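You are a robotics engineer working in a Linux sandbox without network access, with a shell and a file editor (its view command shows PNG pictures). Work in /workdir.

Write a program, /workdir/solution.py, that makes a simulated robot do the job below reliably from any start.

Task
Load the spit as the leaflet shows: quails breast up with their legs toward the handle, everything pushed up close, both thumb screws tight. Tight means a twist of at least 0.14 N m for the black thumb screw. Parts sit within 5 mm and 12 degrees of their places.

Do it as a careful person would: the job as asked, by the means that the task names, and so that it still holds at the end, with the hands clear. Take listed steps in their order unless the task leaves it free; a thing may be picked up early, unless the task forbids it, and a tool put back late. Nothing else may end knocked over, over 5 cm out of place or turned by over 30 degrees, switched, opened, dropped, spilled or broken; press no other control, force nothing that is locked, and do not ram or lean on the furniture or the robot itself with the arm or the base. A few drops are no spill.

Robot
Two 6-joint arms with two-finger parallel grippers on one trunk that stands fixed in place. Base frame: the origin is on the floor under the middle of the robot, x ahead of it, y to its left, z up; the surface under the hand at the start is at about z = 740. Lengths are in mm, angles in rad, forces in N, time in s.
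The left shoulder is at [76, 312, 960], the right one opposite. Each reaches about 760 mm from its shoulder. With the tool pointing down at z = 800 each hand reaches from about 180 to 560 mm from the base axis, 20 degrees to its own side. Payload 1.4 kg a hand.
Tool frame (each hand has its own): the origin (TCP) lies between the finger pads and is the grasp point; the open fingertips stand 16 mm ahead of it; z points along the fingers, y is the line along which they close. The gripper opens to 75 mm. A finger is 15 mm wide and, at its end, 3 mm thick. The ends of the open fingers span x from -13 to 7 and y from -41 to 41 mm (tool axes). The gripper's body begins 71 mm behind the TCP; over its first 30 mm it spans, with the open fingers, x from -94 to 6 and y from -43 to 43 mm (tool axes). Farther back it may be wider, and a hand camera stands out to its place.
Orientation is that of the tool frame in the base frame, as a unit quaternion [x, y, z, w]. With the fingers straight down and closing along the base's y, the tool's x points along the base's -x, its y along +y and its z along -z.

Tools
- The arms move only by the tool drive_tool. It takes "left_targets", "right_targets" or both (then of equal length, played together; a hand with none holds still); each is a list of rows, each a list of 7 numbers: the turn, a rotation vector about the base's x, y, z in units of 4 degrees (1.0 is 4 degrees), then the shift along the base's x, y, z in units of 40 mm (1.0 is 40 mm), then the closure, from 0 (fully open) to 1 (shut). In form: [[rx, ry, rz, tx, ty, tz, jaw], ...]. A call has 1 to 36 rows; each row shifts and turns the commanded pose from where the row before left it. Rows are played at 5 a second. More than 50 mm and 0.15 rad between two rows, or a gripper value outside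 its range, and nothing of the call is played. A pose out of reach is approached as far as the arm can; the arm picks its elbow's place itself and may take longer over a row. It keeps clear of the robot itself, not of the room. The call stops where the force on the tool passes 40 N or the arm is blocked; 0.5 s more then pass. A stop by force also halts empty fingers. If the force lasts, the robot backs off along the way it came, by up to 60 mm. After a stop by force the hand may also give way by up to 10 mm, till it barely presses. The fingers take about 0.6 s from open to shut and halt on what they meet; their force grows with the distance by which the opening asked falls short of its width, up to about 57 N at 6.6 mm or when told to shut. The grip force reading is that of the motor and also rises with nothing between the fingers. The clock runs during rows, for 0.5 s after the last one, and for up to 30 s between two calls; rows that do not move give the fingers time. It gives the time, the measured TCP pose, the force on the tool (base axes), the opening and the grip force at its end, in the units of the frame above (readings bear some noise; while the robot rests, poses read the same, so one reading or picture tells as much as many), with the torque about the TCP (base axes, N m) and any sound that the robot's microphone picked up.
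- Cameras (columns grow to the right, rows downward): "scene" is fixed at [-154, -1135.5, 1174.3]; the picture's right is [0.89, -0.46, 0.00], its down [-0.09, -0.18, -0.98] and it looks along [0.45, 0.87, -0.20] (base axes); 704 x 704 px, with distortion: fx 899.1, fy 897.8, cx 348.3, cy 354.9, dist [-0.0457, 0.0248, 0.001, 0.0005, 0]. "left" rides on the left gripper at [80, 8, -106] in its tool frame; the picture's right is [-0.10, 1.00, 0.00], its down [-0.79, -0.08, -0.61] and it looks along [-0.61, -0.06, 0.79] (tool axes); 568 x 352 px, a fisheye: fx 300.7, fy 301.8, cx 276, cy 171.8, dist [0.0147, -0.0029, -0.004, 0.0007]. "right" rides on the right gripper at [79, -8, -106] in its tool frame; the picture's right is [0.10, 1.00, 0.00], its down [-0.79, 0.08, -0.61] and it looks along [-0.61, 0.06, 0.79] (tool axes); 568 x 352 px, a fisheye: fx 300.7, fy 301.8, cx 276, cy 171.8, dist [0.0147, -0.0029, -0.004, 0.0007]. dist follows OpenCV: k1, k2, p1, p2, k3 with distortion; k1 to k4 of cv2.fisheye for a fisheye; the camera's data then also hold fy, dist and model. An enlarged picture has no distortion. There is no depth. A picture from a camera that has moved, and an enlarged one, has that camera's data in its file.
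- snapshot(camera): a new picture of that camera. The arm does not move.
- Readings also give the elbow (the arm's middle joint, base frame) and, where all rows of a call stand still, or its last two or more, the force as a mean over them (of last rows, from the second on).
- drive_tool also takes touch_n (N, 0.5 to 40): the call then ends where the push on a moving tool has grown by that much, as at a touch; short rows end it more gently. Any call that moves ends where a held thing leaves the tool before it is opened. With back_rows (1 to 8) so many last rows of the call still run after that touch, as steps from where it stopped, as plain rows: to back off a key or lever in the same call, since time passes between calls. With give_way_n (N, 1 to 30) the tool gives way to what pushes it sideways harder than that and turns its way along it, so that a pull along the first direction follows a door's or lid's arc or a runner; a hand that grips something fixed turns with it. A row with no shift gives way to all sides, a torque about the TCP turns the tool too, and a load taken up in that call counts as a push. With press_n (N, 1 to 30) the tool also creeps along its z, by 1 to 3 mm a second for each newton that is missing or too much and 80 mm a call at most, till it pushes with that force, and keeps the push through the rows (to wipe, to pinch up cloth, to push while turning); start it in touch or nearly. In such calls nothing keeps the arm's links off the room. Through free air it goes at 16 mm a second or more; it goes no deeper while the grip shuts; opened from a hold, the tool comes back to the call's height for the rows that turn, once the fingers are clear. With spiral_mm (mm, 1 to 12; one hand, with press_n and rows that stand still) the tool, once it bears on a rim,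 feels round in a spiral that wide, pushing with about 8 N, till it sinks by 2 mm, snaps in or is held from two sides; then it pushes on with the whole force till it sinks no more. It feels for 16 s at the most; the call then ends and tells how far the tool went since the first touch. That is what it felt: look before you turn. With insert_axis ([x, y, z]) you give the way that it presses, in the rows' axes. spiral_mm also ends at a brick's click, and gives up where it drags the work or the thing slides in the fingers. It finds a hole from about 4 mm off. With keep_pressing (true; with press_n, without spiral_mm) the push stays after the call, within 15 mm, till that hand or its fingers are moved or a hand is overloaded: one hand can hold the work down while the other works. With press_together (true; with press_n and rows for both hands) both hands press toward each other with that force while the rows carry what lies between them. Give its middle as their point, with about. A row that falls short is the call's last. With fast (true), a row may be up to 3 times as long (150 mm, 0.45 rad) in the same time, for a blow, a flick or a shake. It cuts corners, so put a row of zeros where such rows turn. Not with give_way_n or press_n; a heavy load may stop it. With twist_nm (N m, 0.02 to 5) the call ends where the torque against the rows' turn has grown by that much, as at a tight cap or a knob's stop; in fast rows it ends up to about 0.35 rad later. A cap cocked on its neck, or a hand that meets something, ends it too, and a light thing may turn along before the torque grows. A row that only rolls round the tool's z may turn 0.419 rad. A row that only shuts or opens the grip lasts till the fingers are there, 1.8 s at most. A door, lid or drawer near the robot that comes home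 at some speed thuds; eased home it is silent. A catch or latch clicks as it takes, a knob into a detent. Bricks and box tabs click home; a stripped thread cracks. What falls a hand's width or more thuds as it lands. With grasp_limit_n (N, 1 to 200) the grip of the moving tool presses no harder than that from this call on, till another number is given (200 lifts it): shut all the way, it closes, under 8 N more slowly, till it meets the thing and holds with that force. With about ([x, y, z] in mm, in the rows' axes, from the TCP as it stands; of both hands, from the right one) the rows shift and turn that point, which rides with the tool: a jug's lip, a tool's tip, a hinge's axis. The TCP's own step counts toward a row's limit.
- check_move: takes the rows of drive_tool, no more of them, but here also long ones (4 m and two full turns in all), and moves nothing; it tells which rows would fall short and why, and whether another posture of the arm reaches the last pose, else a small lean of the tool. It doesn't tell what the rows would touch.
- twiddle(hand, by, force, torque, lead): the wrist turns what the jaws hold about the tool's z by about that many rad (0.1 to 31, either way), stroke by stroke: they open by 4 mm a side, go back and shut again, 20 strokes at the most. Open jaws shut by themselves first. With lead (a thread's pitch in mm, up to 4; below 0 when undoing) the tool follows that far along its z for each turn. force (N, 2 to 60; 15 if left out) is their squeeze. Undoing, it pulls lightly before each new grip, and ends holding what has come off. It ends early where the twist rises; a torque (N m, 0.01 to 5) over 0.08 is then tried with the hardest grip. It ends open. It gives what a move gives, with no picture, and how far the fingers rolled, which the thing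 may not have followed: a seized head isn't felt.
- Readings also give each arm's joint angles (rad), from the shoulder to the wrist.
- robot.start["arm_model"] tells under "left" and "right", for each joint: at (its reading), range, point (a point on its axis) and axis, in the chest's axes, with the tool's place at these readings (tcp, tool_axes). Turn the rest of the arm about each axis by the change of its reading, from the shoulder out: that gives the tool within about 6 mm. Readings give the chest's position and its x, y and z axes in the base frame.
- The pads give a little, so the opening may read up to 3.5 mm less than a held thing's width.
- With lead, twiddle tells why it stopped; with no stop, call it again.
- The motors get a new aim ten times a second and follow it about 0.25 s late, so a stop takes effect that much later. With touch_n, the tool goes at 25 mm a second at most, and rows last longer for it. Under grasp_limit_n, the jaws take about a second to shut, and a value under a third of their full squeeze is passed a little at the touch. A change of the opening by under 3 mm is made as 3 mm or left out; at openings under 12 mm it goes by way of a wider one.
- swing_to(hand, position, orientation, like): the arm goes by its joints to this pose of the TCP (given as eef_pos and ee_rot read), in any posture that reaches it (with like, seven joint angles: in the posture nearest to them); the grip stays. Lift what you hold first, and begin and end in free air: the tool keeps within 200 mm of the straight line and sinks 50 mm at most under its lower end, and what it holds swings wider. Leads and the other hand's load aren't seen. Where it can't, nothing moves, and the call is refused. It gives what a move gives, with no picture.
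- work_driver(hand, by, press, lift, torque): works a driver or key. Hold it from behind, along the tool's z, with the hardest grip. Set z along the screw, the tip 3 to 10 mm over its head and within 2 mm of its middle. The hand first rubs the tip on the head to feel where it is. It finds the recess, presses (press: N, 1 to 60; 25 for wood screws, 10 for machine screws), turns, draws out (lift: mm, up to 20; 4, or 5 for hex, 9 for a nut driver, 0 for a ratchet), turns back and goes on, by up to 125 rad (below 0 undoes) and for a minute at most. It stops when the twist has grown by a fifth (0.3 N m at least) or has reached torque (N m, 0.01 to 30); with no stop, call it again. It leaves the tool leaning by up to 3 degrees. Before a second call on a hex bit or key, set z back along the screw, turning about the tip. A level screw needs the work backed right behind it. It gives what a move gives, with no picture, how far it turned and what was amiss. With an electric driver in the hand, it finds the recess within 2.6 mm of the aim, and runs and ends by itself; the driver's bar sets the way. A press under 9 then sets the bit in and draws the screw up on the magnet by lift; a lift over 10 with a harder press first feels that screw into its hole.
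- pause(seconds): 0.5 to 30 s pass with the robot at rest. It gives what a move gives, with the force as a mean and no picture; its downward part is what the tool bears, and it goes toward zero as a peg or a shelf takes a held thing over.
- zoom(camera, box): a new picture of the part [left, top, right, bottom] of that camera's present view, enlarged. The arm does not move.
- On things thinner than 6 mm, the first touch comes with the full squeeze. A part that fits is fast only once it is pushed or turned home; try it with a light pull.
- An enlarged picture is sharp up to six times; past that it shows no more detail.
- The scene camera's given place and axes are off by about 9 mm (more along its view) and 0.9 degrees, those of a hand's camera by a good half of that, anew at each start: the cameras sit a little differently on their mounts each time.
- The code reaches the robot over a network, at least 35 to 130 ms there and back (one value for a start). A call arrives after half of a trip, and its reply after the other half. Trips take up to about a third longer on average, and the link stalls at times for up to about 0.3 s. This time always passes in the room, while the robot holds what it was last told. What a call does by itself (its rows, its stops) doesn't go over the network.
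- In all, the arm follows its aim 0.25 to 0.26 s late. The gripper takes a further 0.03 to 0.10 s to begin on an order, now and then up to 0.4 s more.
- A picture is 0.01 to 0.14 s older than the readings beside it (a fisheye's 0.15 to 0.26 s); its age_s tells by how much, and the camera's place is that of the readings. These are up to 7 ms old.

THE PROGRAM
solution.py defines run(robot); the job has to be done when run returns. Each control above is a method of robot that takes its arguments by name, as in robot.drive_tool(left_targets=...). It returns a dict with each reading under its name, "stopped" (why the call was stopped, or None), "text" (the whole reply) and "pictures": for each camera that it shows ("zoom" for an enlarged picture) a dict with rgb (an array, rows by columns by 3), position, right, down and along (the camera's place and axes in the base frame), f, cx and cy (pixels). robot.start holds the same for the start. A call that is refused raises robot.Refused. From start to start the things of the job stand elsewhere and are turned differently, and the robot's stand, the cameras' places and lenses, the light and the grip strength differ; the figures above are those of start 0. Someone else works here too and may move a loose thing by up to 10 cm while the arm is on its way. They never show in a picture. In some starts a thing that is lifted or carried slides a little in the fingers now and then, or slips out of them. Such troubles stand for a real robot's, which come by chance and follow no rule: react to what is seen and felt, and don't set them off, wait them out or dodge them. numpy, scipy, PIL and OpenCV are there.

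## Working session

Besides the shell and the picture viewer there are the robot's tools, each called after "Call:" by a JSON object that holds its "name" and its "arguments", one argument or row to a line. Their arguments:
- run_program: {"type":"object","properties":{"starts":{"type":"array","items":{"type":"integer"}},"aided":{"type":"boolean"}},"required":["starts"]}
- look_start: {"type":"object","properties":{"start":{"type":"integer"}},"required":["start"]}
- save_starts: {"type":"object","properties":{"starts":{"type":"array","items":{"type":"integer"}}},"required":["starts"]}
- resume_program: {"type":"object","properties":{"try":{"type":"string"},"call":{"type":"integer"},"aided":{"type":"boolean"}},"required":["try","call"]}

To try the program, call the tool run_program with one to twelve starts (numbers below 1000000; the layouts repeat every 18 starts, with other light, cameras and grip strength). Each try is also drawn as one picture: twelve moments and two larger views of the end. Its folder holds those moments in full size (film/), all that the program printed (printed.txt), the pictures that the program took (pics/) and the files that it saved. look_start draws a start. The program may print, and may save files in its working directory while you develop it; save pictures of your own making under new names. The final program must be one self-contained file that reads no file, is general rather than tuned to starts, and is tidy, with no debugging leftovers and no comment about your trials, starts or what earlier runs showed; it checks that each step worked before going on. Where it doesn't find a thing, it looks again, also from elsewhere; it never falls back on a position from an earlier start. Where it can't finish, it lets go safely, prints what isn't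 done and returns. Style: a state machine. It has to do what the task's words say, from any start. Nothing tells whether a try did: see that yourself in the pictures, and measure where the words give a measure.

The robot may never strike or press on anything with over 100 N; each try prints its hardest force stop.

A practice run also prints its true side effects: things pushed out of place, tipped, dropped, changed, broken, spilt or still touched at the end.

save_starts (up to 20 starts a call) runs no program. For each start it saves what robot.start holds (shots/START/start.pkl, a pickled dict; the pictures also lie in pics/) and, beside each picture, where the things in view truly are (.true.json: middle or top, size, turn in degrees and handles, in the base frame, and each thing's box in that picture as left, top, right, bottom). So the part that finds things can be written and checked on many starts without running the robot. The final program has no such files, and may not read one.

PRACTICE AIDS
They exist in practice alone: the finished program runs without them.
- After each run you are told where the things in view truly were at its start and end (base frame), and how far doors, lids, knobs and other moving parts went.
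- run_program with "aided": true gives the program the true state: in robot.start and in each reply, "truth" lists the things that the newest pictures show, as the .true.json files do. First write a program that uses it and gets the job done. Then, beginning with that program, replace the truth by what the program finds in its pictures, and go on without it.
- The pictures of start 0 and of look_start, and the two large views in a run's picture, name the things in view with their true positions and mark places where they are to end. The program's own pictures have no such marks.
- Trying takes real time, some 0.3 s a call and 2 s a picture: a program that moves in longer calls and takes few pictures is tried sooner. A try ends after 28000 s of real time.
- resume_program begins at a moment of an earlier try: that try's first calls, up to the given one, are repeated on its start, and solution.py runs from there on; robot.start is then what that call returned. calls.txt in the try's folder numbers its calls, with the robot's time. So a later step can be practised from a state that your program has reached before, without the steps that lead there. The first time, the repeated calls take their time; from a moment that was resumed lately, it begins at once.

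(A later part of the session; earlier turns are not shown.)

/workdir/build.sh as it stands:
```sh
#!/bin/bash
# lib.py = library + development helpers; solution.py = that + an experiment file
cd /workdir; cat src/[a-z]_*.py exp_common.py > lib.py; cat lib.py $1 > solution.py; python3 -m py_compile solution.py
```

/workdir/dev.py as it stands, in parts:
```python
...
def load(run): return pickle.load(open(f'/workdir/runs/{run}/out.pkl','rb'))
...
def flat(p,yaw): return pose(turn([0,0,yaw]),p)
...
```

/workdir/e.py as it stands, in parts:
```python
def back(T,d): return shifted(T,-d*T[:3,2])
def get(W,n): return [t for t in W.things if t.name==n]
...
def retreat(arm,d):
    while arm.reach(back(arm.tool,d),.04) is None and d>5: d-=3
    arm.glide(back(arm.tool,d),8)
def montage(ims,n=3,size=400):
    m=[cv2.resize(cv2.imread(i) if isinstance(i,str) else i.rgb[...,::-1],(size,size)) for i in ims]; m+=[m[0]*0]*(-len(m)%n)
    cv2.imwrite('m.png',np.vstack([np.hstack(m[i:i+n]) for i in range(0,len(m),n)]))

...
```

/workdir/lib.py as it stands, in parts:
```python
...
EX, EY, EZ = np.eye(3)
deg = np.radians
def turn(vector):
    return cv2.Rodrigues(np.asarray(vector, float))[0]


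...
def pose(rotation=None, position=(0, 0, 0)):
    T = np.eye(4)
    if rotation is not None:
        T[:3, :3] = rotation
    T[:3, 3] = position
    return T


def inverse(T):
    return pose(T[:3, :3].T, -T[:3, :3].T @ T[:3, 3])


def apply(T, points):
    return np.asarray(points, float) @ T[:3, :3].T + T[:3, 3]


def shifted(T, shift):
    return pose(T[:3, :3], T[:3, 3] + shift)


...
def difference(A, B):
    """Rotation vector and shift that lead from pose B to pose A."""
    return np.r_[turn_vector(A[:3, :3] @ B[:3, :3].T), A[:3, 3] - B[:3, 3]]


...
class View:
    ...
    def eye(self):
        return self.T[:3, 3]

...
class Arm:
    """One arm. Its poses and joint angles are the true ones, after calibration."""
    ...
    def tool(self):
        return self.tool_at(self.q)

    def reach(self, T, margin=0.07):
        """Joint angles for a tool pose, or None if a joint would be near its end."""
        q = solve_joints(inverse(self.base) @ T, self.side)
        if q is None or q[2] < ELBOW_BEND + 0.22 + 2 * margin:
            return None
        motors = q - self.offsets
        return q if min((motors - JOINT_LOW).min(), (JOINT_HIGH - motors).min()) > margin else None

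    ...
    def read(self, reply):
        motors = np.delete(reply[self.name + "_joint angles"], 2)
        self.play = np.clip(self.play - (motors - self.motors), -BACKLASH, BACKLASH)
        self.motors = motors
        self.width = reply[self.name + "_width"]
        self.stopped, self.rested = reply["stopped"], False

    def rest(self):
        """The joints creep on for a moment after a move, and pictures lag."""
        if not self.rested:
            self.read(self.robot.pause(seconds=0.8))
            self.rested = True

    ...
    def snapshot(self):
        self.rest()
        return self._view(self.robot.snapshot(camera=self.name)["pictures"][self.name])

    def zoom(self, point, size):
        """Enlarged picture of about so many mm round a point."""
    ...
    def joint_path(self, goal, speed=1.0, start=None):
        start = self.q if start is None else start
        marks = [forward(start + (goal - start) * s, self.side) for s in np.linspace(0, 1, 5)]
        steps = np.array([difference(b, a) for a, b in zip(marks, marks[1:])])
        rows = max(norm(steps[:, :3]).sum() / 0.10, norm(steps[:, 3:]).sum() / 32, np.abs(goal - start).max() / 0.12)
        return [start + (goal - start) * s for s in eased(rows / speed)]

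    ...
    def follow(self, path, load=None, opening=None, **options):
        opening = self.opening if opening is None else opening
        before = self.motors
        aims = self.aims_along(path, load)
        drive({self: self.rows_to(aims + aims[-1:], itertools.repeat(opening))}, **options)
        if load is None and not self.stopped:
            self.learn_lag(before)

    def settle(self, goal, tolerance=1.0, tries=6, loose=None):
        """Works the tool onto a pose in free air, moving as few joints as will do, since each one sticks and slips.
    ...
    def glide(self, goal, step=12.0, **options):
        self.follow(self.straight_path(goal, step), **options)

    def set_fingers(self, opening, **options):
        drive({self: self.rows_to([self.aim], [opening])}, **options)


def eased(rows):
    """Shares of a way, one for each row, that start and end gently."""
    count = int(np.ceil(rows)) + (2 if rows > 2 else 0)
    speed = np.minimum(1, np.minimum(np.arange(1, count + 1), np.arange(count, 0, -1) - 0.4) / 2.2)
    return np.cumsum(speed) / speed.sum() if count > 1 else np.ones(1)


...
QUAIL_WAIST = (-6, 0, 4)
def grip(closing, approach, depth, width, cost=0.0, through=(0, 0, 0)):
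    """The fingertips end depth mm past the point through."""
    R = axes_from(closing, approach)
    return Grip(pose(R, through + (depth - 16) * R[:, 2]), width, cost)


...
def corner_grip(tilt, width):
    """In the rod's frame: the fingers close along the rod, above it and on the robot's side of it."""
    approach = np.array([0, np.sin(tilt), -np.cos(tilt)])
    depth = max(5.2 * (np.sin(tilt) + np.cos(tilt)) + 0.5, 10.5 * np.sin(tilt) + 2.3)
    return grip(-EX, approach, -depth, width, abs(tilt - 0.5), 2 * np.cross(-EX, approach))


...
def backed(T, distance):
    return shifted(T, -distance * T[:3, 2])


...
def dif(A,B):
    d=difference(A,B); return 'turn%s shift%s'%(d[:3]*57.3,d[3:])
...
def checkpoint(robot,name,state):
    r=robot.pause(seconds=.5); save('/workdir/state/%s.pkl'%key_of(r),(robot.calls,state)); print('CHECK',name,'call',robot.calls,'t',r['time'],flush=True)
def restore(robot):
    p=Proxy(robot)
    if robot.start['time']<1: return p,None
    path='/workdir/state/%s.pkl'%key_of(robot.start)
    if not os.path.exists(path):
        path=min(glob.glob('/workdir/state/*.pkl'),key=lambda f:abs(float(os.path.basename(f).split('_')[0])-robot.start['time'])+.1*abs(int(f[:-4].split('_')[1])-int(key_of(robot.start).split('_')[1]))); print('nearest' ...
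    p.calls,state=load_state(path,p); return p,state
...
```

```bash
cd /workdir && cat >> screw_dev.py <<'E'
def knob_hold(P,tilt,az,depth=5):
    a=np.array([np.sin(tilt)*np.cos(az),np.sin(tilt)*np.sin(az),-np.cos(tilt)])
    return grip(np.array([-np.sin(az),np.cos(az),0]),a,depth,24.5,0,P).T
def arc(arm,P,tilt,a0,a1,step=.12):
    return [arm.reach(knob_hold(P,tilt,a0+(a1-a0)*s),.02) for s in eased(abs(a1-a0)/step)]
def trs(robot):
    return ' '.join('%s%s %d %d'%(t['name'][:2],[int(x) for x in t['centre']],t['yaw'],t['tilt']) for t in robot.snapshot(camera='scene').get('truth',[]) if t['centre'][2]>790 and ('black' in t['name'] or 'end fork' in t['name']))
E
cat > exp7.py <<'E'
def run(robot):
    robot,S=restore(robot); L,R=S['arms']; W=S['W']; rod=get(W,'rod')[0]; s=S['s']; fk=S['fk']
    P=apply(fk.T,[0,0,21+34-3.5]); L.held=None
    for t in (0,.1,.2,.3,.4,.5,.6,.8):
        ok=[a for a in np.arange(-2.4,2.4,.1) if L.reach(knob_hold(P,t,a),.08) is not None]; print(t,(round(min(ok),1),round(max(ok),1)) if ok else None,end='; ')
    tilt,A=.4,1.0
    L.glide(knob_hold(P,tilt,A),10)
    for n in range(14):
        L.settle(knob_hold(P,tilt,A),1.5,2); L.set_fingers(0,grasp_limit_n=12)
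        L.follow(arc(L,P,tilt,A,-A)); r=robot.read; print(n,'t',r['time'],dif(L.tool,knob_hold(P,tilt,-A)),r['left_torque'],L.width,r['left_grip_force'],end=' ')
        L.set_fingers(36); print(trs(robot))
        L.follow(arc(L,P,tilt,-A,A,.13))
E
cat skills_dev.py screw_dev.py exp7.py > e.py; ./build.sh e.py
```

```text
(no output)
```

Call:
{"name": "resume_program", "arguments": {
  "try": "031_start8",
  "call": 456,
  "aided": true
}}

```text
start 8: the program ran to its end; ended at 969 s after 94 calls; force stops 0; side effects: none; picture: runs/032_start8/film.png
truly, at the start (base frame, mm): brass spit bearing middle [452.0, 221.0, 755.0], turned -68.0 degrees; end fork middle [330.0, 175.0, 756.0], turned -19.0 degrees; raw quail middle [350.0, -38.0, 771.0], turned -81.0 degrees; double fork middle [463.0, 439.0, 751.0], turned -178.0 degrees; raw quail middle [359.0, -164.0, 771.0], turned -90.0 degrees; double fork middle [534.0, 233.0, 751.0], turned -103.0 degrees; raw quail middle [369.0, -289.0, 771.0], turned -82.0 degrees; end fork middle [464.0, 106.0, 756.0], turned -149.0 degrees; wooden spit handle middle [518.0, -45.0, 753.0], turned 45.0 degrees; black thumb screw middle [392.0, 358.0, 753.0], turned -89.0 degrees; black thumb screw middle [425.0, 310.0, 753.0], turned 173.0 degrees; steel quail tray middle [359.0, -163.0, 747.0], turned -85.0 degrees; thumb screw holder middle [340.0, 415.0, 749.0], turned -90.0 degrees
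truly, at the end (base frame, mm): brass spit bearing middle [541.0, 328.0, 819.0], turned -90.0 degrees; end fork middle [539.0, 286.0, 824.0], turned -94.0 degrees; raw quail middle [350.0, -38.0, 771.0], turned -81.0 degrees; double fork middle [463.0, 439.0, 751.0], turned -178.0 degrees; raw quail middle [359.0, -164.0, 771.0], turned -90.0 degrees; double fork middle [534.0, 233.0, 751.0], turned -103.0 degrees; raw quail middle [369.0, -289.0, 771.0], turned -82.0 degrees; end fork middle [464.0, 106.0, 756.0], turned -149.0 degrees; wooden spit handle middle [518.0, -45.0, 753.0], turned 45.0 degrees; black thumb screw middle [392.0, 358.0, 753.0], turned -89.0 degrees; black thumb screw middle [540.0, 304.0, 853.0], turned 74.0 degrees; thumb screw holder middle [340.0, 415.0, 749.0], turned -90.0 degrees; leaflet middle [730.0, 11.0, 873.0], turned -78.0 degrees
0 (np.float64(-2.0), np.float64(2.0)); 0.1 (np.float64(-1.9), np.float64(2.0)); 0.2 (np.float64(-1.9), np.float64(2.0)); 0.3 (np.float64(-1.9), np.float64(1.9)); 0.4 (np.float64(-1.8), np.float64(1.9)); 0.5 (np.float64(-1.7), np.float64(1.8)); 0.6 (np.float64(-1.6), np.float64(1.7)); 0.8 (np.float64(-1.5), np.float64(1.6)); 0 t 781.3 turn[-0.2  0.4  0.6] shift[-0.4 -0.  -0.4] [0.03, -0.05, 0.09] 23.8 15.7 en[539, 286, 824] -94 0 bl[540, 304, 857] 108 0
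1 t 795.2 turn[ 0.1 -0.4 -0.1] shift[-0.4 -2.2  1.3] [0.03, -0.02, 0.09] 24.1 14.9 en[539, 287, 824] -93 0 bl[540, 304, 856] -6 0
2 t 808.3 turn[ 0.1 -0.3 -0.1] shift[-0.4 -2.2 -1.8] [0.06, -0.02, 0.06] 24.4 13.6 en[539, 286, 824] -93 0 bl[540, 304, 856] -120 0
3 t 823.3 turn[-0.1 -0.4 -0. ] shift[ 0.6 -1.7  2. ] [-0.04, -0.03, 0.09] 24.1 12.0 en[539, 286, 824] -94 0 bl[540, 304, 856] 126 0
4 t 836.4 turn[ 0.2 -0.2 -0.2] shift[ 0.5 -2.2 -0.8] [0.03, -0.04, 0.09] 23.8 13.1 en[539, 287, 824] -94 0 bl[540, 304, 856] 11 0
5 t 850.6 turn[-0.2 -0.1  0.4] shift[-0.1 -0.9  0.1] [0.03, -0.03, 0.1] 23.8 14.8 en[539, 286, 824] -93 0 bl[540, 304, 855] -102 0
6 t 864.9 turn[ 0.1 -0.1  0.4] shift[-0.9 -2.6  0. ] [0.03, -0.01, 0.09] 24.1 14.4 en[539, 286, 824] -93 0 bl[540, 304, 855] 144 0
7 t 879.9 turn[ 0.1 -0.1 -0.3] shift[-0.2 -2.2 -2. ] [-0.02, -0.05, 0.1] 24.4 7.4 en[539, 287, 824] -94 0 bl[540, 304, 855] 33 0
8 t 894.5 turn[-0.   0.   0.1] shift[-0.9 -2.4 -0.8] [0.03, -0.07, 0.08] 23.8 12.1 en[539, 286, 824] -93 0 bl[540, 304, 855] -76 0
9 t 909.0 turn[-0.3  0.2  0.2] shift[ 0.6 -3.1  1.8] [-0.03, 0.0, 0.09] 23.8 13.4 en[539, 286, 824] -94 0 bl[540, 304, 854] 169 0
10 t 922.9 turn[-0.  -0.2 -0.4] shift[ 0.4 -2.5  1.9] [-0.01, -0.05, 0.1] 23.8 14.9 en[539, 287, 824] -93 0 bl[540, 304, 854] 53 0
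11 t 936.1 turn[-0.1 -0.5 -0.1] shift[ 1.2 -1.6  0.7] [-0.02, -0.07, 0.1] 24.1 14.4 en[539, 287, 824] -93 0 bl[540, 304, 854] -61 0
12 t 949.0 turn[-0.  -0.2  0.1] shift[ 0.9 -2.8  0.5] [-0.02, -0.03, 0.02] 24.1 11.9 en[539, 287, 824] -94 0 bl[540, 304, 854] -173 0
13 t 963.2 turn[-0.6 -0.6  0.4] shift[ 0.7 -1.4  0.2] [-0.03, -0.05, 0.02] 23.8 15.4 en[539, 286, 824] -94 0 bl[540, 304, 853] 74 0
```

```bash
cd /workdir && cat > exp7.py <<'E'
def run(robot):
    robot,S=restore(robot); L,R=S['arms']; W=S['W']; rod=get(W,'rod')[0]; s=S['s']; fk=S['fk']
    P=apply(fk.T,[0,0,21+34-3.5]); L.held=None
    tilt,A=.3,1.7
    L.follow(arc(L,P,tilt,.7,A))
    for n in range(14):
        if n==8: checkpoint(robot,'nearly',S)
        L.settle(knob_hold(P,tilt,A),1.5,2); L.set_fingers(0,grasp_limit_n=12); o=[]
        for a,b in ((A,0),(0,-A)):
            L.follow(arc(L,P,tilt,a,b)); r=robot.read; o+=['%.1f'%(difference(L.tool,knob_hold(P,tilt,b))[2]*57.3),r['left_torque'][2],r['left_grip_force']]
        L.set_fingers(36); print(n,o,trs(robot))
        P=P-.43*EZ*(n<10)
        L.follow(arc(L,P,tilt,-A,A,.13))
    montage([L.zoom(P-20*EZ,90)],1)
E
cat skills_dev.py screw_dev.py exp7.py > e.py; ./build.sh e.py
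```

```text
(no output)
```

Call:
{"name": "resume_program", "arguments": {
  "try": "031_start8",
  "call": 456,
  "aided": true
}}

```text
start 8: the program ran to its end; ended at 1054 s after 111 calls; force stops 0; side effects: none; picture: runs/033_start8/film.png
truly, at the start (base frame, mm): brass spit bearing middle [452.0, 221.0, 755.0], turned -68.0 degrees; end fork middle [330.0, 175.0, 756.0], turned -19.0 degrees; raw quail middle [350.0, -38.0, 771.0], turned -81.0 degrees; double fork middle [463.0, 439.0, 751.0], turned -178.0 degrees; raw quail middle [359.0, -164.0, 771.0], turned -90.0 degrees; double fork middle [534.0, 233.0, 751.0], turned -103.0 degrees; raw quail middle [369.0, -289.0, 771.0], turned -82.0 degrees; end fork middle [464.0, 106.0, 756.0], turned -149.0 degrees; wooden spit handle middle [518.0, -45.0, 753.0], turned 45.0 degrees; black thumb screw middle [392.0, 358.0, 753.0], turned -89.0 degrees; black thumb screw middle [425.0, 310.0, 753.0], turned 173.0 degrees; steel quail tray middle [359.0, -163.0, 747.0], turned -85.0 degrees; thumb screw holder middle [340.0, 415.0, 749.0], turned -90.0 degrees
truly, at the end (base frame, mm): brass spit bearing middle [541.0, 328.0, 819.0], turned -90.0 degrees; end fork middle [539.0, 287.0, 824.0], turned -91.0 degrees; raw quail middle [350.0, -38.0, 771.0], turned -81.0 degrees; double fork middle [463.0, 439.0, 751.0], turned -178.0 degrees; raw quail middle [359.0, -164.0, 771.0], turned -90.0 degrees; double fork middle [534.0, 233.0, 751.0], turned -103.0 degrees; raw quail middle [369.0, -289.0, 771.0], turned -82.0 degrees; end fork middle [464.0, 106.0, 756.0], turned -149.0 degrees; wooden spit handle middle [518.0, -45.0, 753.0], turned 45.0 degrees;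 black thumb screw middle [392.0, 358.0, 753.0], turned -89.0 degrees; black thumb screw middle [540.0, 304.0, 852.0], turned -138.0 degrees; thumb screw holder middle [340.0, 415.0, 749.0], turned -90.0 degrees; leaflet middle [730.0, 11.0, 873.0], turned -78.0 degrees
0 ['0.4', 0.11, 16.2, '0.2', 0.07, 15.9] en[539, 286, 824] -94 0 bl[540, 304, 856] 19 0
1 ['0.0', 0.1, 16.0, '-0.2', 0.06, 15.7] en[539, 287, 824] -94 0 bl[540, 304, 856] -176 0
2 ['0.3', 0.08, 10.1, '0.4', 0.07, 10.2] en[539, 287, 824] -93 0 bl[540, 304, 856] -9 0
3 ['-0.2', 0.05, 15.5, '0.2', 0.03, 15.7] en[539, 287, 824] -93 0 bl[540, 304, 855] 157 0
4 ['-0.0', 0.09, 11.0, '-0.1', 0.05, 10.2] en[539, 286, 824] -93 0 bl[540, 304, 855] -35 0
5 ['0.4', 0.06, 11.1, '-0.2', 0.07, 10.3] en[539, 287, 824] -93 0 bl[540, 304, 854] 130 0
6 ['0.7', 0.11, 15.2, '-0.2', 0.03, 14.0] en[539, 287, 824] -93 0 bl[540, 304, 854] -63 0
7 ['0.5', 0.08, 11.2, '-0.2', 0.1, 11.8] en[539, 287, 824] -93 0 bl[540, 304, 853] 103 0
CHECK nearly call 521 t 935.0
8 ['0.3', 0.09, 12.7, '-0.1', 0.07, 12.4] en[539, 287, 824] -94 0 bl[540, 304, 853] -89 0
9 ['-0.1', 0.09, 15.2, '-0.0', 0.02, 15.5] en[539, 287, 824] -94 0 bl[540, 304, 853] 78 0
10 ['0.2', 0.07, 14.5, '-0.1', 0.1, 15.1] en[539, 287, 824] -94 0 bl[540, 304, 852] -113 0
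   !! call 546 drive_tool {'stopped': 'stopped in row 18 (left hand): the held thing left the tool; the commanded pose is now the measured one'}
11 ['-0.3', -0.01, 0.5, '-0.1', 0.06, 0.1] en[539, 287, 825] -90 11 bl[534, 305, 852] -123 11
12 ['1.7', 0.18, 8.4, '0.3', 0.22, 11.6] en[539, 286, 824] -93 0 bl[540, 304, 852] -132 0
13 ['-0.5', 0.11, 11.0, '0.7', 0.23, 10.3] en[539, 286, 824] -94 0 bl[540, 304, 852] -141 0
```

```bash
cd /workdir && cat > exp7.py <<'E'
def run(robot):
    robot,S=restore(robot); L,R=S['arms']; W=S['W']; rod=get(W,'rod')[0]; s=S['s']; fk=S['fk']
    P=apply(fk.T,[0,0,21+34-3.5-4]); L.held=None
    tilt,A=.3,1.7
    for n in range(3):
        L.settle(knob_hold(P,tilt,A),1.5,2); L.set_fingers(0,grasp_limit_n=12)
        L.follow(arc(L,P,tilt,A,-A+(.7 if n==2 else 0))); L.set_fingers(36); print(n,trs(robot))
        L.follow(arc(L,P,tilt,-A+(.7 if n==2 else 0),A,.13))
    L.settle(knob_hold(P,tilt,A),1.,3); checkpoint(robot,'last',S); L.set_fingers(0,grasp_limit_n=200)
    a=A
    for k in range(22):
        L.follow(arc(L,P,tilt,a,a-.14,.07),load=np.zeros(6)); a-=.14; r=robot.read
        print('%.2f'%a,'lag %.1f'%(difference(L.tool,knob_hold(P,tilt,a))[2]*57.3),r['left_torque'][2],r['left_grip_force'],trs(robot))
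    L.set_fingers(36); print(trs(robot))
E
cat skills_dev.py screw_dev.py exp7.py > e.py; ./build.sh e.py
```

```text
(no output)
```

Call:
{"name": "resume_program", "arguments": {
  "try": "033_start8",
  "call": 521,
  "aided": true
}}

```text
start 8: the program ran to its end; ended at 1028 s after 71 calls; force stops 0; side effects: none; picture: runs/034_start8/film.png
truly, at the start (base frame, mm): brass spit bearing middle [452.0, 221.0, 755.0], turned -68.0 degrees; end fork middle [330.0, 175.0, 756.0], turned -19.0 degrees; raw quail middle [350.0, -38.0, 771.0], turned -81.0 degrees; double fork middle [463.0, 439.0, 751.0], turned -178.0 degrees; raw quail middle [359.0, -164.0, 771.0], turned -90.0 degrees; double fork middle [534.0, 233.0, 751.0], turned -103.0 degrees; raw quail middle [369.0, -289.0, 771.0], turned -82.0 degrees; end fork middle [464.0, 106.0, 756.0], turned -149.0 degrees; wooden spit handle middle [518.0, -45.0, 753.0], turned 45.0 degrees; black thumb screw middle [392.0, 358.0, 753.0], turned -89.0 degrees; black thumb screw middle [425.0, 310.0, 753.0], turned 173.0 degrees; steel quail tray middle [359.0, -163.0, 747.0], turned -85.0 degrees; thumb screw holder middle [340.0, 415.0, 749.0], turned -90.0 degrees
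truly, at the end (base frame, mm): brass spit bearing middle [541.0, 328.0, 819.0], turned -90.0 degrees; end fork middle [539.0, 286.0, 824.0], turned -93.0 degrees; raw quail middle [350.0, -38.0, 771.0], turned -81.0 degrees; double fork middle [463.0, 439.0, 751.0], turned -178.0 degrees; raw quail middle [359.0, -164.0, 771.0], turned -90.0 degrees; double fork middle [534.0, 233.0, 751.0], turned -103.0 degrees; raw quail middle [369.0, -289.0, 771.0], turned -82.0 degrees; end fork middle [464.0, 106.0, 756.0], turned -149.0 degrees; wooden spit handle middle [518.0, -45.0, 753.0], turned 45.0 degrees; black thumb screw middle [392.0, 358.0, 753.0], turned -89.0 degrees; black thumb screw middle [540.0, 304.0, 852.0], turned -141.0 degrees; thumb screw holder middle [340.0, 415.0, 749.0], turned -90.0 degrees; leaflet middle [730.0, 11.0, 873.0], turned -78.0 degrees
0 en[539, 287, 824] -94 0 bl[540, 304, 853] -89 0
1 en[539, 287, 824] -93 0 bl[540, 304, 853] 79 0
2 en[539, 287, 824] -94 0 bl[540, 304, 852] -73 0
CHECK last call 545 t 991.8
1.56 lag 0.2 0.05 59.9 en[539, 287, 824] -94 0 bl[540, 304, 852] -80 0
1.42 lag 0.2 0.1 60.3 en[539, 286, 824] -94 0 bl[540, 304, 852] -88 0
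1.28 lag 0.0 0.07 60.0 en[539, 286, 824] -94 0 bl[540, 304, 852] -96 0
1.14 lag 0.3 0.1 60.2 en[539, 286, 824] -94 0 bl[540, 304, 852] -104 0
1.00 lag 0.2 0.05 60.2 en[539, 286, 824] -94 0 bl[540, 304, 852] -112 0
0.86 lag 0.6 0.13 59.7 en[539, 286, 824] -94 0 bl[540, 304, 852] -119 0
0.72 lag 1.3 0.23 60.3 en[539, 286, 824] -94 1 bl[540, 304, 852] -127 1
0.58 lag 1.6 0.28 59.9 en[539, 286, 824] -94 0 bl[540, 304, 852] -134 0
0.44 lag 1.6 0.3 60.2 en[539, 286, 824] -94 1 bl[540, 304, 852] -141 1
0.30 lag 4.3 0.72 60.1 en[538, 286, 825] -95 1 bl[540, 304, 852] -142 1
0.16 lag 3.9 0.64 60.0 en[538, 286, 825] -95 1 bl[540, 304, 852] -143 1
0.02 lag 2.6 0.4 60.0 en[539, 286, 825] -94 1 bl[540, 304, 852] -142 1
-0.12 lag 2.2 0.41 60.1 en[539, 286, 825] -95 1 bl[540, 304, 852] -142 1
-0.26 lag 4.6 0.79 60.5 en[538, 286, 825] -95 1 bl[540, 304, 852] -143 1
-0.40 lag 3.4 0.6 59.4 en[538, 286, 825] -95 1 bl[540, 304, 852] -143 1
-0.54 lag 2.0 0.32 60.2 en[539, 286, 825] -94 1 bl[540, 304, 852] -142 1
-0.68 lag 2.7 0.51 59.6 en[539, 286, 825] -95 1 bl[540, 304, 852] -142 1
-0.82 lag 4.4 0.73 59.8 en[538, 286, 825] -95 1 bl[540, 304, 852] -143 1
-0.96 lag 2.9 0.47 60.1 en[539, 286, 825] -95 1 bl[540, 304, 852] -142 1
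-1.10 lag 1.6 0.31 60.3 en[539, 286, 825] -94 1 bl[540, 304, 852] -142 1
-1.24 lag 3.6 0.7 60.0 en[539, 286, 825] -95 1 bl[540, 304, 852] -142 1
-1.38 lag 3.2 0.64 60.0 en[539, 286, 825] -95 1 bl[540, 304, 852] -143 1
en[539, 286, 824] -93 0 bl[540, 304, 852] -141 0
```

```bash
cd /workdir && cat > t1.py <<'E'
from dev import *
class A:
    def __init__(s,side): s.side=side; s.base=np.eye(4); s.offsets=np.zeros(6)
    reach=Arm.reach
def span(arm,x,g,b=25):
    ok=[y for y in range(-420,460,10) if all(arm.reach(backed(flat([x,y,819],-np.pi/2)@g,d),.1) is not None for d in (0,b))]
    return '%d..%d'%(min(ok),max(ok)) if ok else '-'
L,R=A(1),A(-1)
def row(n,g): print('%-22s'%n,' | '.join('%-10s %-10s'%(span(R,x,g),span(L,x,g)) for x in (490,540,590,640)))
print(' '*22,' | '.join('R %d      L         '%x for x in (490,540,590,640)))
for t in (.3,.54,.66,.8,1.0): row('corner %.2f'%t,corner_grip(t,22).T)
for way in (1,-1):
  for roll in (0,.35,.7,1.0):
    for lean in (0,.3,-.3,.6,-.6):
        g=grip(turn(roll*EX)@EY*-way,turn(roll*EX)@turn(lean*EY)@-EZ,13,56,0,QUAIL_WAIST).T
        if roll in (0,.35) or lean==0: row('side w%d r%.2f l%.1f'%(way,roll,lean),g)
E
python3 t1.py; python3 - <<'E'
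import json,glob
for s in range(18):
    seen={}
    for f in glob.glob(f'/workdir/shots/{s}/pics/*.true.json'):
        for t in json.load(open(f))['things']: seen[(t['name'],tuple(t['centre']))]=t
    print(s,' '.join('%s%d,%d/%d'%(t['name'].split()[-2][:1]+t['name'].split()[-1][:2] if ' ' in t['name'] else 'L',t['centre'][0],t['centre'][1],t['yaw']) for k,t in sorted(seen.items()) if 'black' not in t['name'] and 'holder' not in t['name']))
E
```

```text
                       R 490      L          | R 540      L          | R 590      L          | R 640      L         
corner 0.30            -420..20   -20..450   | -420..-50  50..450    | -420..-170 170..430   | -          -         
corner 0.54            -420..90   -90..450   | -420..40   -40..450   | -420..-20  20..450    | -420..-120 120..450  
corner 0.66            -420..120  -120..450  | -420..80   -80..450   | -420..20   -20..450   | -420..-50  50..450   
corner 0.80            -420..150  -150..450  | -420..110  -110..450  | -420..70   -70..450   | -420..10   -10..450  
corner 1.00            -420..180  -180..450  | -420..160  -160..450  | -420..120  -120..450  | -420..70   -70..450  
side w1 r0.00 l0.0     -420..-90  80..450    | -420..-190 90..410    | -          -          | -          -         
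side w1 r0.00 l0.3     -420..0    150..450   | -410..-110 190..450   | -          -          | -          -         
side w1 r0.00 l-0.3    -420..-160 40..440    | -420..-250 20..350    | -          -          | -          -         
side w1 r0.00 l0.6     -370..80   230..450   | -330..-10  270..450   | -          -          | -          -         
side w1 r0.00 l-0.6    -420..-240 20..360    | -420..-310 10..290    | -          -          | -          -         
side w1 r0.35 l0.0     -420..30   100..450   | -420..-20  80..450    | -420..-90  50..450    | -420..-210 110..390  
side w1 r0.35 l0.3     -420..100  170..450   | -420..50   150..450   | -420..-20  130..450   | -420..-140 180..450  
side w1 r0.35 l-0.3    -420..-50  40..450    | -420..-100 20..450    | -420..-170 0..430     | -420..-290 60..310   
side w1 r0.35 l0.6     -350..170  250..450   | -370..120  230..450   | -380..50   220..450   | -340..-60  260..450  
side w1 r0.35 l-0.6    -420..-130 10..450    | -420..-180 -10..420   | -420..-250 -30..350   | -420..-390 30..210   
side w1 r0.70 l0.0     -420..100  90..450    | -420..60   70..450    | -420..20   40..450    | -420..-40  10..450   
side w1 r1.00 l0.0     -420..140  50..450    | -420..110  20..450    | -420..70   -20..450   | -420..30   -60..450  
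side w-1 r0.00 l0.0    -420..-90  70..450    | -420..-100 180..450   | -          -          | -          -         
side w-1 r0.00 l0.3    -420..-50  150..450   | -360..-30  240..450   | -          -          | -          -         
side w-1 r0.00 l-0.3   -420..-160 -10..440   | -420..-200 100..400   | -          -          | -          -         
side w-1 r0.00 l0.6    -370..-30  230..450   | -300..-20  300..450   | -          -          | -          -         
side w-1 r0.00 l-0.6   -420..-240 -90..360   | -420..-280 0..320     | -          -          | -          -         
side w-1 r0.35 l0.0    -420..-110 -40..450   | -420..-90  10..450    | -420..-70  80..450    | -400..-120 200..450  
side w-1 r0.35 l0.3    -420..-50  40..450    | -420..-30  90..450    | -420..-10  160..450   | -320..-70  280..450  
side w-1 r0.35 l-0.3   -420..-180 -110..420  | -420..-160 -60..440   | -420..-140 10..450    | -420..-190 120..410  
side w-1 r0.35 l0.6    -420..-30  110..450   | -420..-10  170..450   | -360..10   240..450   | -230..-40  370..450  
side w-1 r0.35 l-0.6   -420..-260 -180..340  | -420..-250 -130..350  | -420..-230 -60..370   | -420..-280 50..320   
side w-1 r0.70 l0.0    -420..-100 -110..450  | -420..-80  -70..450   | -420..-50  -30..450   | -420..-20  30..450   
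side w-1 r1.00 l0.0    -420..-70  -150..450  | -420..-30  -120..450  | -420..10   -90..450   | -420..50   -40..450  
0 sbe511,169/16 dfo498,107/-167 dfo611,239/86 efo319,260/17 efo451,513/167 rqu365,-230/-88 rqu367,-104/-96 rqu371,22/-87 qtr368,-103/-91 sha510,-325/177
1 sbe350,442/164 dfo385,35/143 dfo453,172/-38 efo316,356/84 efo412,361/145 rqu340,-388/-90 rqu347,-263/-98 rqu355,-137/-89 qtr347,-262/-93 sha591,-343/131
2 sbe452,380/149 dfo525,-54/-31 dfo542,157/26 efo557,70/-85 efo693,451/79 rqu389,-39/-85 rqu390,-165/-94 rqu392,-291/-86 qtr390,-164/-89 sha592,-299/-84
3 sbe445,154/109 dfo380,59/134 dfo638,38/-69 efo468,7/-106 efo576,204/67 rqu353,-387/-91 rqu361,-262/-99 rqu370,-136/-90 qtr361,-261/-94 sha637,-360/170
4 sbe522,335/71 dfo316,176/-25 dfo541,231/-177 efo415,335/-60 efo586,396/-109 rqu439,-287/-90 rqu444,-161/-98 rqu451,-35/-89 qtr445,-160/-93 sha321,-194/103
5 sbe366,430/179 dfo489,119/148 dfo552,-114/11 efo300,4/-139 efo461,215/-9 rqu341,-380/-88 rqu343,-254/-96 rqu346,-128/-87 qtr343,-253/-91 sha491,-357/171
6 sbe408,223/90 dfo321,102/150 dfo468,-19/-84 efo330,250/172 efo564,405/86 L663,-35/-102 rqu299,-89/-83 rqu305,-215/-92 rqu313,-340/-84 qtr306,-214/-87 sha430,-166/81
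7 sbe317,133/93 dfo468,145/27 dfo480,255/45 efo381,249/104 efo437,362/-148 rqu377,-332/-99 rqu403,-209/-107 rqu431,-86/-98 qtr404,-208/-102 sha598,-269/-108
8 sbe452,221/-68 dfo463,439/-178 dfo534,233/-103 efo330,175/-19 efo464,106/-149 rqu350,-38/-81 rqu359,-164/-90 rqu369,-289/-82 qtr359,-163/-85 sha518,-45/45
9 sbe363,66/87 dfo493,97/-68 dfo583,13/-133 efo415,-23/-160 efo503,-184/-62 rqu358,-496/-88 rqu360,-370/-96 rqu363,-244/-87 qtr361,-369/-91 sha626,-556/158
10 sbe330,211/144 dfo592,-192/-60 dfo636,327/-69 efo437,176/129 efo598,135/-168 rqu376,-386/-89 rqu380,-260/-97 rqu384,-134/-88 qtr380,-259/-92 sha476,68/89
11 sbe441,413/-8 dfo552,243/-135 dfo631,108/-79 efo434,40/-154 efo617,490/-10 rqu383,-126/-83 rqu388,-252/-92 rqu395,-378/-84 qtr389,-251/-87 sha499,-347/94
12 sbe506,151/102 dfo519,404/70 dfo609,7/75 efo508,498/-66 efo513,284/-137 rqu447,-274/-89 rqu450,-148/-97 rqu455,-22/-88 sha599,-263/-115
13 sbe421,322/66 dfo471,243/-90 dfo625,145/59 efo417,509/-174 efo570,466/5 rqu449,18/-85 rqu450,-108/-94 rqu452,-234/-86 qtr450,-107/-89 sha429,-375/-20
14 sbe490,141/12 dfo400,87/-53 dfo635,104/-159 efo505,480/143 efo623,27/118 rqu418,-193/-68 rqu455,-313/-77 rqu494,-433/-69 qtr455,-312/-72 sha696,-381/57
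15 sbe277,310/-146 dfo383,268/-175 dfo390,478/-6 efo464,106/-34 efo563,69/-96 rqu292,-276/-88 rqu294,-150/-96 rqu298,-24/-87 qtr295,-149/-91 sha481,-214/-20
16 sbe425,405/41 dfo581,174/112 dfo585,-15/107 efo335,478/148 efo470,462/164 rqu460,-284/-87 rqu460,-158/-95 rqu461,-32/-86 sha553,-439/81
17 sbe509,253/-152 dfo428,58/31 dfo673,79/180 efo592,327/14 efo619,-15/-43 rqu426,-194/-80 rqu438,-319/-89 rqu452,-444/-81 qtr438,-318/-84 sha634,-146/101
```

```bash
cd /workdir && cat > exp7.py <<'E'
def tq(robot):
    t=[t for t in robot.snapshot(camera='scene')['truth'] if 'raw' in t['name'] and t['centre'][2]>790][0]
    return np.r_[t['centre'][0]-540,t['centre'][1],t['centre'][2]-824,t['yaw']+90,t['tilt']]
def run(robot):
    robot,S=restore(robot); L,R=S['arms']; W=S['W']; rod=get(W,'rod')[0]; q,g=R.held
    s=apply(inverse(rod.T),(R.tool@inverse(g))[:3,3])[0]; print(s,tq(robot))
    slot=lambda s:rod.T@pose(None,[s,0,-1.5])
    R.glide(slot(s)@g); R.settle(slot(s)@g,1,3); R.set_fingers(75); R.held=None; retreat(R,35); y0=tq(robot)[1]
    for roll,x0,depth in [(0,-6,13),(0,-20,13),(0,8,13),(.35,-6,13),(.35,-20,13),(.35,8,13),(.7,-6,13),(.7,-20,13),(.7,8,13),(1.,-6,13),(1.,-20,13),(1.,8,13),(1.3,-6,13),(1.3,-20,13)]:
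        a=tq(robot); T=slot(s)@pose(turn(deg(a[3])*EZ),[y0-a[1],a[0],0])
        g=grip(turn(roll*EX)@-EY,turn(roll*EX)@-EZ,depth,56,0,(x0,0,4)).T
        if R.reach(back(T@g,35)) is None: print('no reach'); continue
        R.follow(R.joint_path(R.reach(back(T@g,35)))); R.glide(T@g,8); R.settle(T@g,1.2,3); b=tq(robot)
        R.set_fingers(0,grasp_limit_n=12); R.rest(); c=tq(robot); w=R.width
        Tq=slot(s)@pose(turn(deg(c[3])*EZ),[y0-c[1],c[0],0]); G=slot(s)@inverse(Tq)@R.tool
        R.glide(G,4); R.settle(G,1.,3); d=tq(robot); R.set_fingers(75); retreat(R,35)
        print(roll,x0,'before',b.astype(int),'shut',c.astype(int),w,'centred',d.astype(int),'open',tq(robot).astype(int))
    R.glide(T@g,8); R.set_fingers(0,grasp_limit_n=200); R.rest(); print(R.width); R.set_fingers(75); retreat(R,35)
E
cat skills_dev.py screw_dev.py exp7.py > e.py; ./build.sh e.py
```

```text
(no output)
```

Call:
{"name": "resume_program", "arguments": {
  "try": "020_start8",
  "call": 423,
  "aided": true
}}

```text
start 8: the program crashed; ended at 694 s after 1 calls; force stops 0; side effects: qs quail0 is still touched; picture: runs/035_start8/film.png
truly, at the start (base frame, mm): brass spit bearing middle [452.0, 221.0, 755.0], turned -68.0 degrees; end fork middle [330.0, 175.0, 756.0], turned -19.0 degrees; raw quail middle [350.0, -38.0, 771.0], turned -81.0 degrees; double fork middle [463.0, 439.0, 751.0], turned -178.0 degrees; raw quail middle [359.0, -164.0, 771.0], turned -90.0 degrees; double fork middle [534.0, 233.0, 751.0], turned -103.0 degrees; raw quail middle [369.0, -289.0, 771.0], turned -82.0 degrees; end fork middle [464.0, 106.0, 756.0], turned -149.0 degrees; wooden spit handle middle [518.0, -45.0, 753.0], turned 45.0 degrees; black thumb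 screw middle [392.0, 358.0, 753.0], turned -89.0 degrees; black thumb screw middle [425.0, 310.0, 753.0], turned 173.0 degrees; steel quail tray middle [359.0, -163.0, 747.0], turned -85.0 degrees; thumb screw holder middle [340.0, 415.0, 749.0], turned -90.0 degrees
truly, at the end (base frame, mm): brass spit bearing middle [540.0, 328.0, 819.0], turned -90.0 degrees; end fork middle [540.0, 287.0, 824.0], turned -90.0 degrees; raw quail middle [541.0, -39.0, 825.0], turned -93.0 degrees; double fork middle [463.0, 439.0, 751.0], turned -178.0 degrees; raw quail middle [359.0, -164.0, 771.0], turned -90.0 degrees; double fork middle [534.0, 233.0, 751.0], turned -103.0 degrees; raw quail middle [369.0, -289.0, 771.0], turned -82.0 degrees; end fork middle [464.0, 106.0, 756.0], turned -149.0 degrees; wooden spit handle middle [518.0, -45.0, 753.0], turned 45.0 degrees; black thumb screw middle [392.0, 358.0, 753.0], turned -89.0 degrees; black thumb screw middle [425.0, 310.0, 753.0], turned 173.0 degrees; leaflet middle [730.0, 11.0, 873.0], turned -78.0 degrees; steel quail tray middle [359.0, -163.0, 747.0], turned -85.0 degrees; thumb screw holder middle [340.0, 415.0, 749.0], turned -90.0 degrees
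379.1094433515334 [  1. -39.   1.  -3.   2.]
Traceback (most recent call last):
  File "solution.py", line 1425, in run
    R.glide(slot(s)@g); R.settle(slot(s)@g,1,3); R.set_fingers(75); R.held=None; retreat(R,35); y0=tq(robot)[1]
    ~~~~~~~^^^^^^^^^^^
  File "solution.py", line 453, in glide
    self.follow(self.straight_path(goal, step), **options)
                ~~~~~~~~~~~~~~~~~~^^^^^^^^^^^^
  File "solution.py", line 421, in straight_path
    raise Trouble("a straight move leaves the reach of the %s arm" % self.name)
<run_path>.Trouble: a straight move leaves the reach of the right arm
```

```bash
cd /workdir && python3 - <<'E'
s=open('exp7.py').read()
s=s.replace("R.glide(slot(s)@g); R.settle(slot(s)@g,1,3); R.set_fingers(75); R.held=None; retreat(R,35); y0=tq(robot)[1]",
"R.glide(shifted(R.tool,-35*EY),5); s=apply(inverse(rod.T),(R.tool@inverse(g))[:3,3])[0]; R.set_fingers(75); R.held=None; retreat(R,35); y0=tq(robot)[1]")
s=s.replace("[(0,-6,13),(0,-20,13),(0,8,13),(.35","[(.35")
s=s.replace("R.reach(back(T@g,35)) is None","R.reach(back(T@g,35),.04) is None").replace("R.joint_path(R.reach(back(T@g,35)))","R.joint_path(R.reach(back(T@g,35),.04))")
open('exp7.py','w').write(s)
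E
cat skills_dev.py screw_dev.py exp7.py > e.py; ./build.sh e.py
```

```text
(no output)
```

Call:
{"name": "resume_program", "arguments": {
  "try": "020_start8",
  "call": 423,
  "aided": true
}}

```text
start 8: the program ran to its end; ended at 921 s after 203 calls; force stops 0; side effects: none; picture: runs/036_start8/film.png
truly, at the start (base frame, mm): brass spit bearing middle [452.0, 221.0, 755.0], turned -68.0 degrees; end fork middle [330.0, 175.0, 756.0], turned -19.0 degrees; raw quail middle [350.0, -38.0, 771.0], turned -81.0 degrees; double fork middle [463.0, 439.0, 751.0], turned -178.0 degrees; raw quail middle [359.0, -164.0, 771.0], turned -90.0 degrees; double fork middle [534.0, 233.0, 751.0], turned -103.0 degrees; raw quail middle [369.0, -289.0, 771.0], turned -82.0 degrees; end fork middle [464.0, 106.0, 756.0], turned -149.0 degrees; wooden spit handle middle [518.0, -45.0, 753.0], turned 45.0 degrees; black thumb screw middle [392.0, 358.0, 753.0], turned -89.0 degrees; black thumb screw middle [425.0, 310.0, 753.0], turned 173.0 degrees; steel quail tray middle [359.0, -163.0, 747.0], turned -85.0 degrees; thumb screw holder middle [340.0, 415.0, 749.0], turned -90.0 degrees
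truly, at the end (base frame, mm): brass spit bearing middle [540.0, 328.0, 819.0], turned -90.0 degrees; end fork middle [540.0, 287.0, 824.0], turned -90.0 degrees; raw quail middle [548.0, -70.0, 824.0], turned -94.0 degrees; double fork middle [463.0, 439.0, 751.0], turned -178.0 degrees; raw quail middle [359.0, -164.0, 771.0], turned -90.0 degrees; double fork middle [534.0, 233.0, 751.0], turned -103.0 degrees; raw quail middle [369.0, -289.0, 771.0], turned -82.0 degrees; end fork middle [464.0, 106.0, 756.0], turned -149.0 degrees; wooden spit handle middle [518.0, -45.0, 753.0], turned 45.0 degrees; black thumb screw middle [392.0, 358.0, 753.0], turned -89.0 degrees; black thumb screw middle [425.0, 310.0, 753.0], turned 173.0 degrees; steel quail tray middle [359.0, -163.0, 747.0], turned -85.0 degrees; leaflet middle [730.0, 11.0, 873.0], turned -78.0 degrees; thumb screw holder middle [340.0, 415.0, 749.0], turned -90.0 degrees
379.1094433515334 [  1. -39.   1.  -3.   2.]
0.35 -6 before [  3 -68   0  -4   0] shut [  3 -70   1 -10   1] 54.0 centred [  0 -70   0  -1   1] open [  0 -70   0  -1   0]
0.35 -20 before [  0 -70   0  -2   0] shut [  5 -72   0  -6   2] 52.9 centred [ -1 -69   0  -1   2] open [ -1 -69   0  -1   0]
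0.35 8 before [ -1 -69   0  -1   0] shut [  2 -70   0  -8   1] 54.6 centred [  0 -67   0   0   2] open [  0 -67   0   0   0]
0.7 -6 before [  0 -67   0   0   0] shut [  3 -68   0  -4   0] 56.8 centred [  1 -69   0   0   0] open [  1 -69   0  -1   0]
0.7 -20 before [  1 -69   0  -1   0] shut [  4 -70   0  -6   1] 56.3 centred [  2 -68   0   0   0] open [  2 -68   0   0   0]
0.7 8 before [  2 -68   0   0   0] shut [  4 -67   0  -1   1] 57.1 centred [  0 -70   1  -1   1] open [  0 -70   0  -1   0]
1.0 -6 before [  0 -70   0  -1   0] shut [  2 -71   0  -4   4] 57.1 centred [  1 -68   0   1   5] open [  1 -68   0   1   0]
1.0 -20 before [  1 -68   0   1   0] shut [  5 -69   0  -4  28] 54.3 centred [  4 -70   0   1  28] open [  9 -70  -2   1  28]
1.0 8 before [  9 -70  -2   1  28] shut [  9 -70  -2   1  28] 51.8 centred [  7 -70  -1   1  28] open [ 10 -70  -3   0  28]
1.3 -6 before [ 10 -70  -3   0  28] shut [ 10 -70  -2   1  20] 50.4 centred [  2 -70   1   1  18] open [ -7 -69  -1   5  28]
1.3 -20 before [ -7 -69  -1   5  28] shut [ -7 -71  -1  -4  20] 57.4 centred [  0 -68   2  -2  20] open [  0 -68   0  -2   0]
41.4
```

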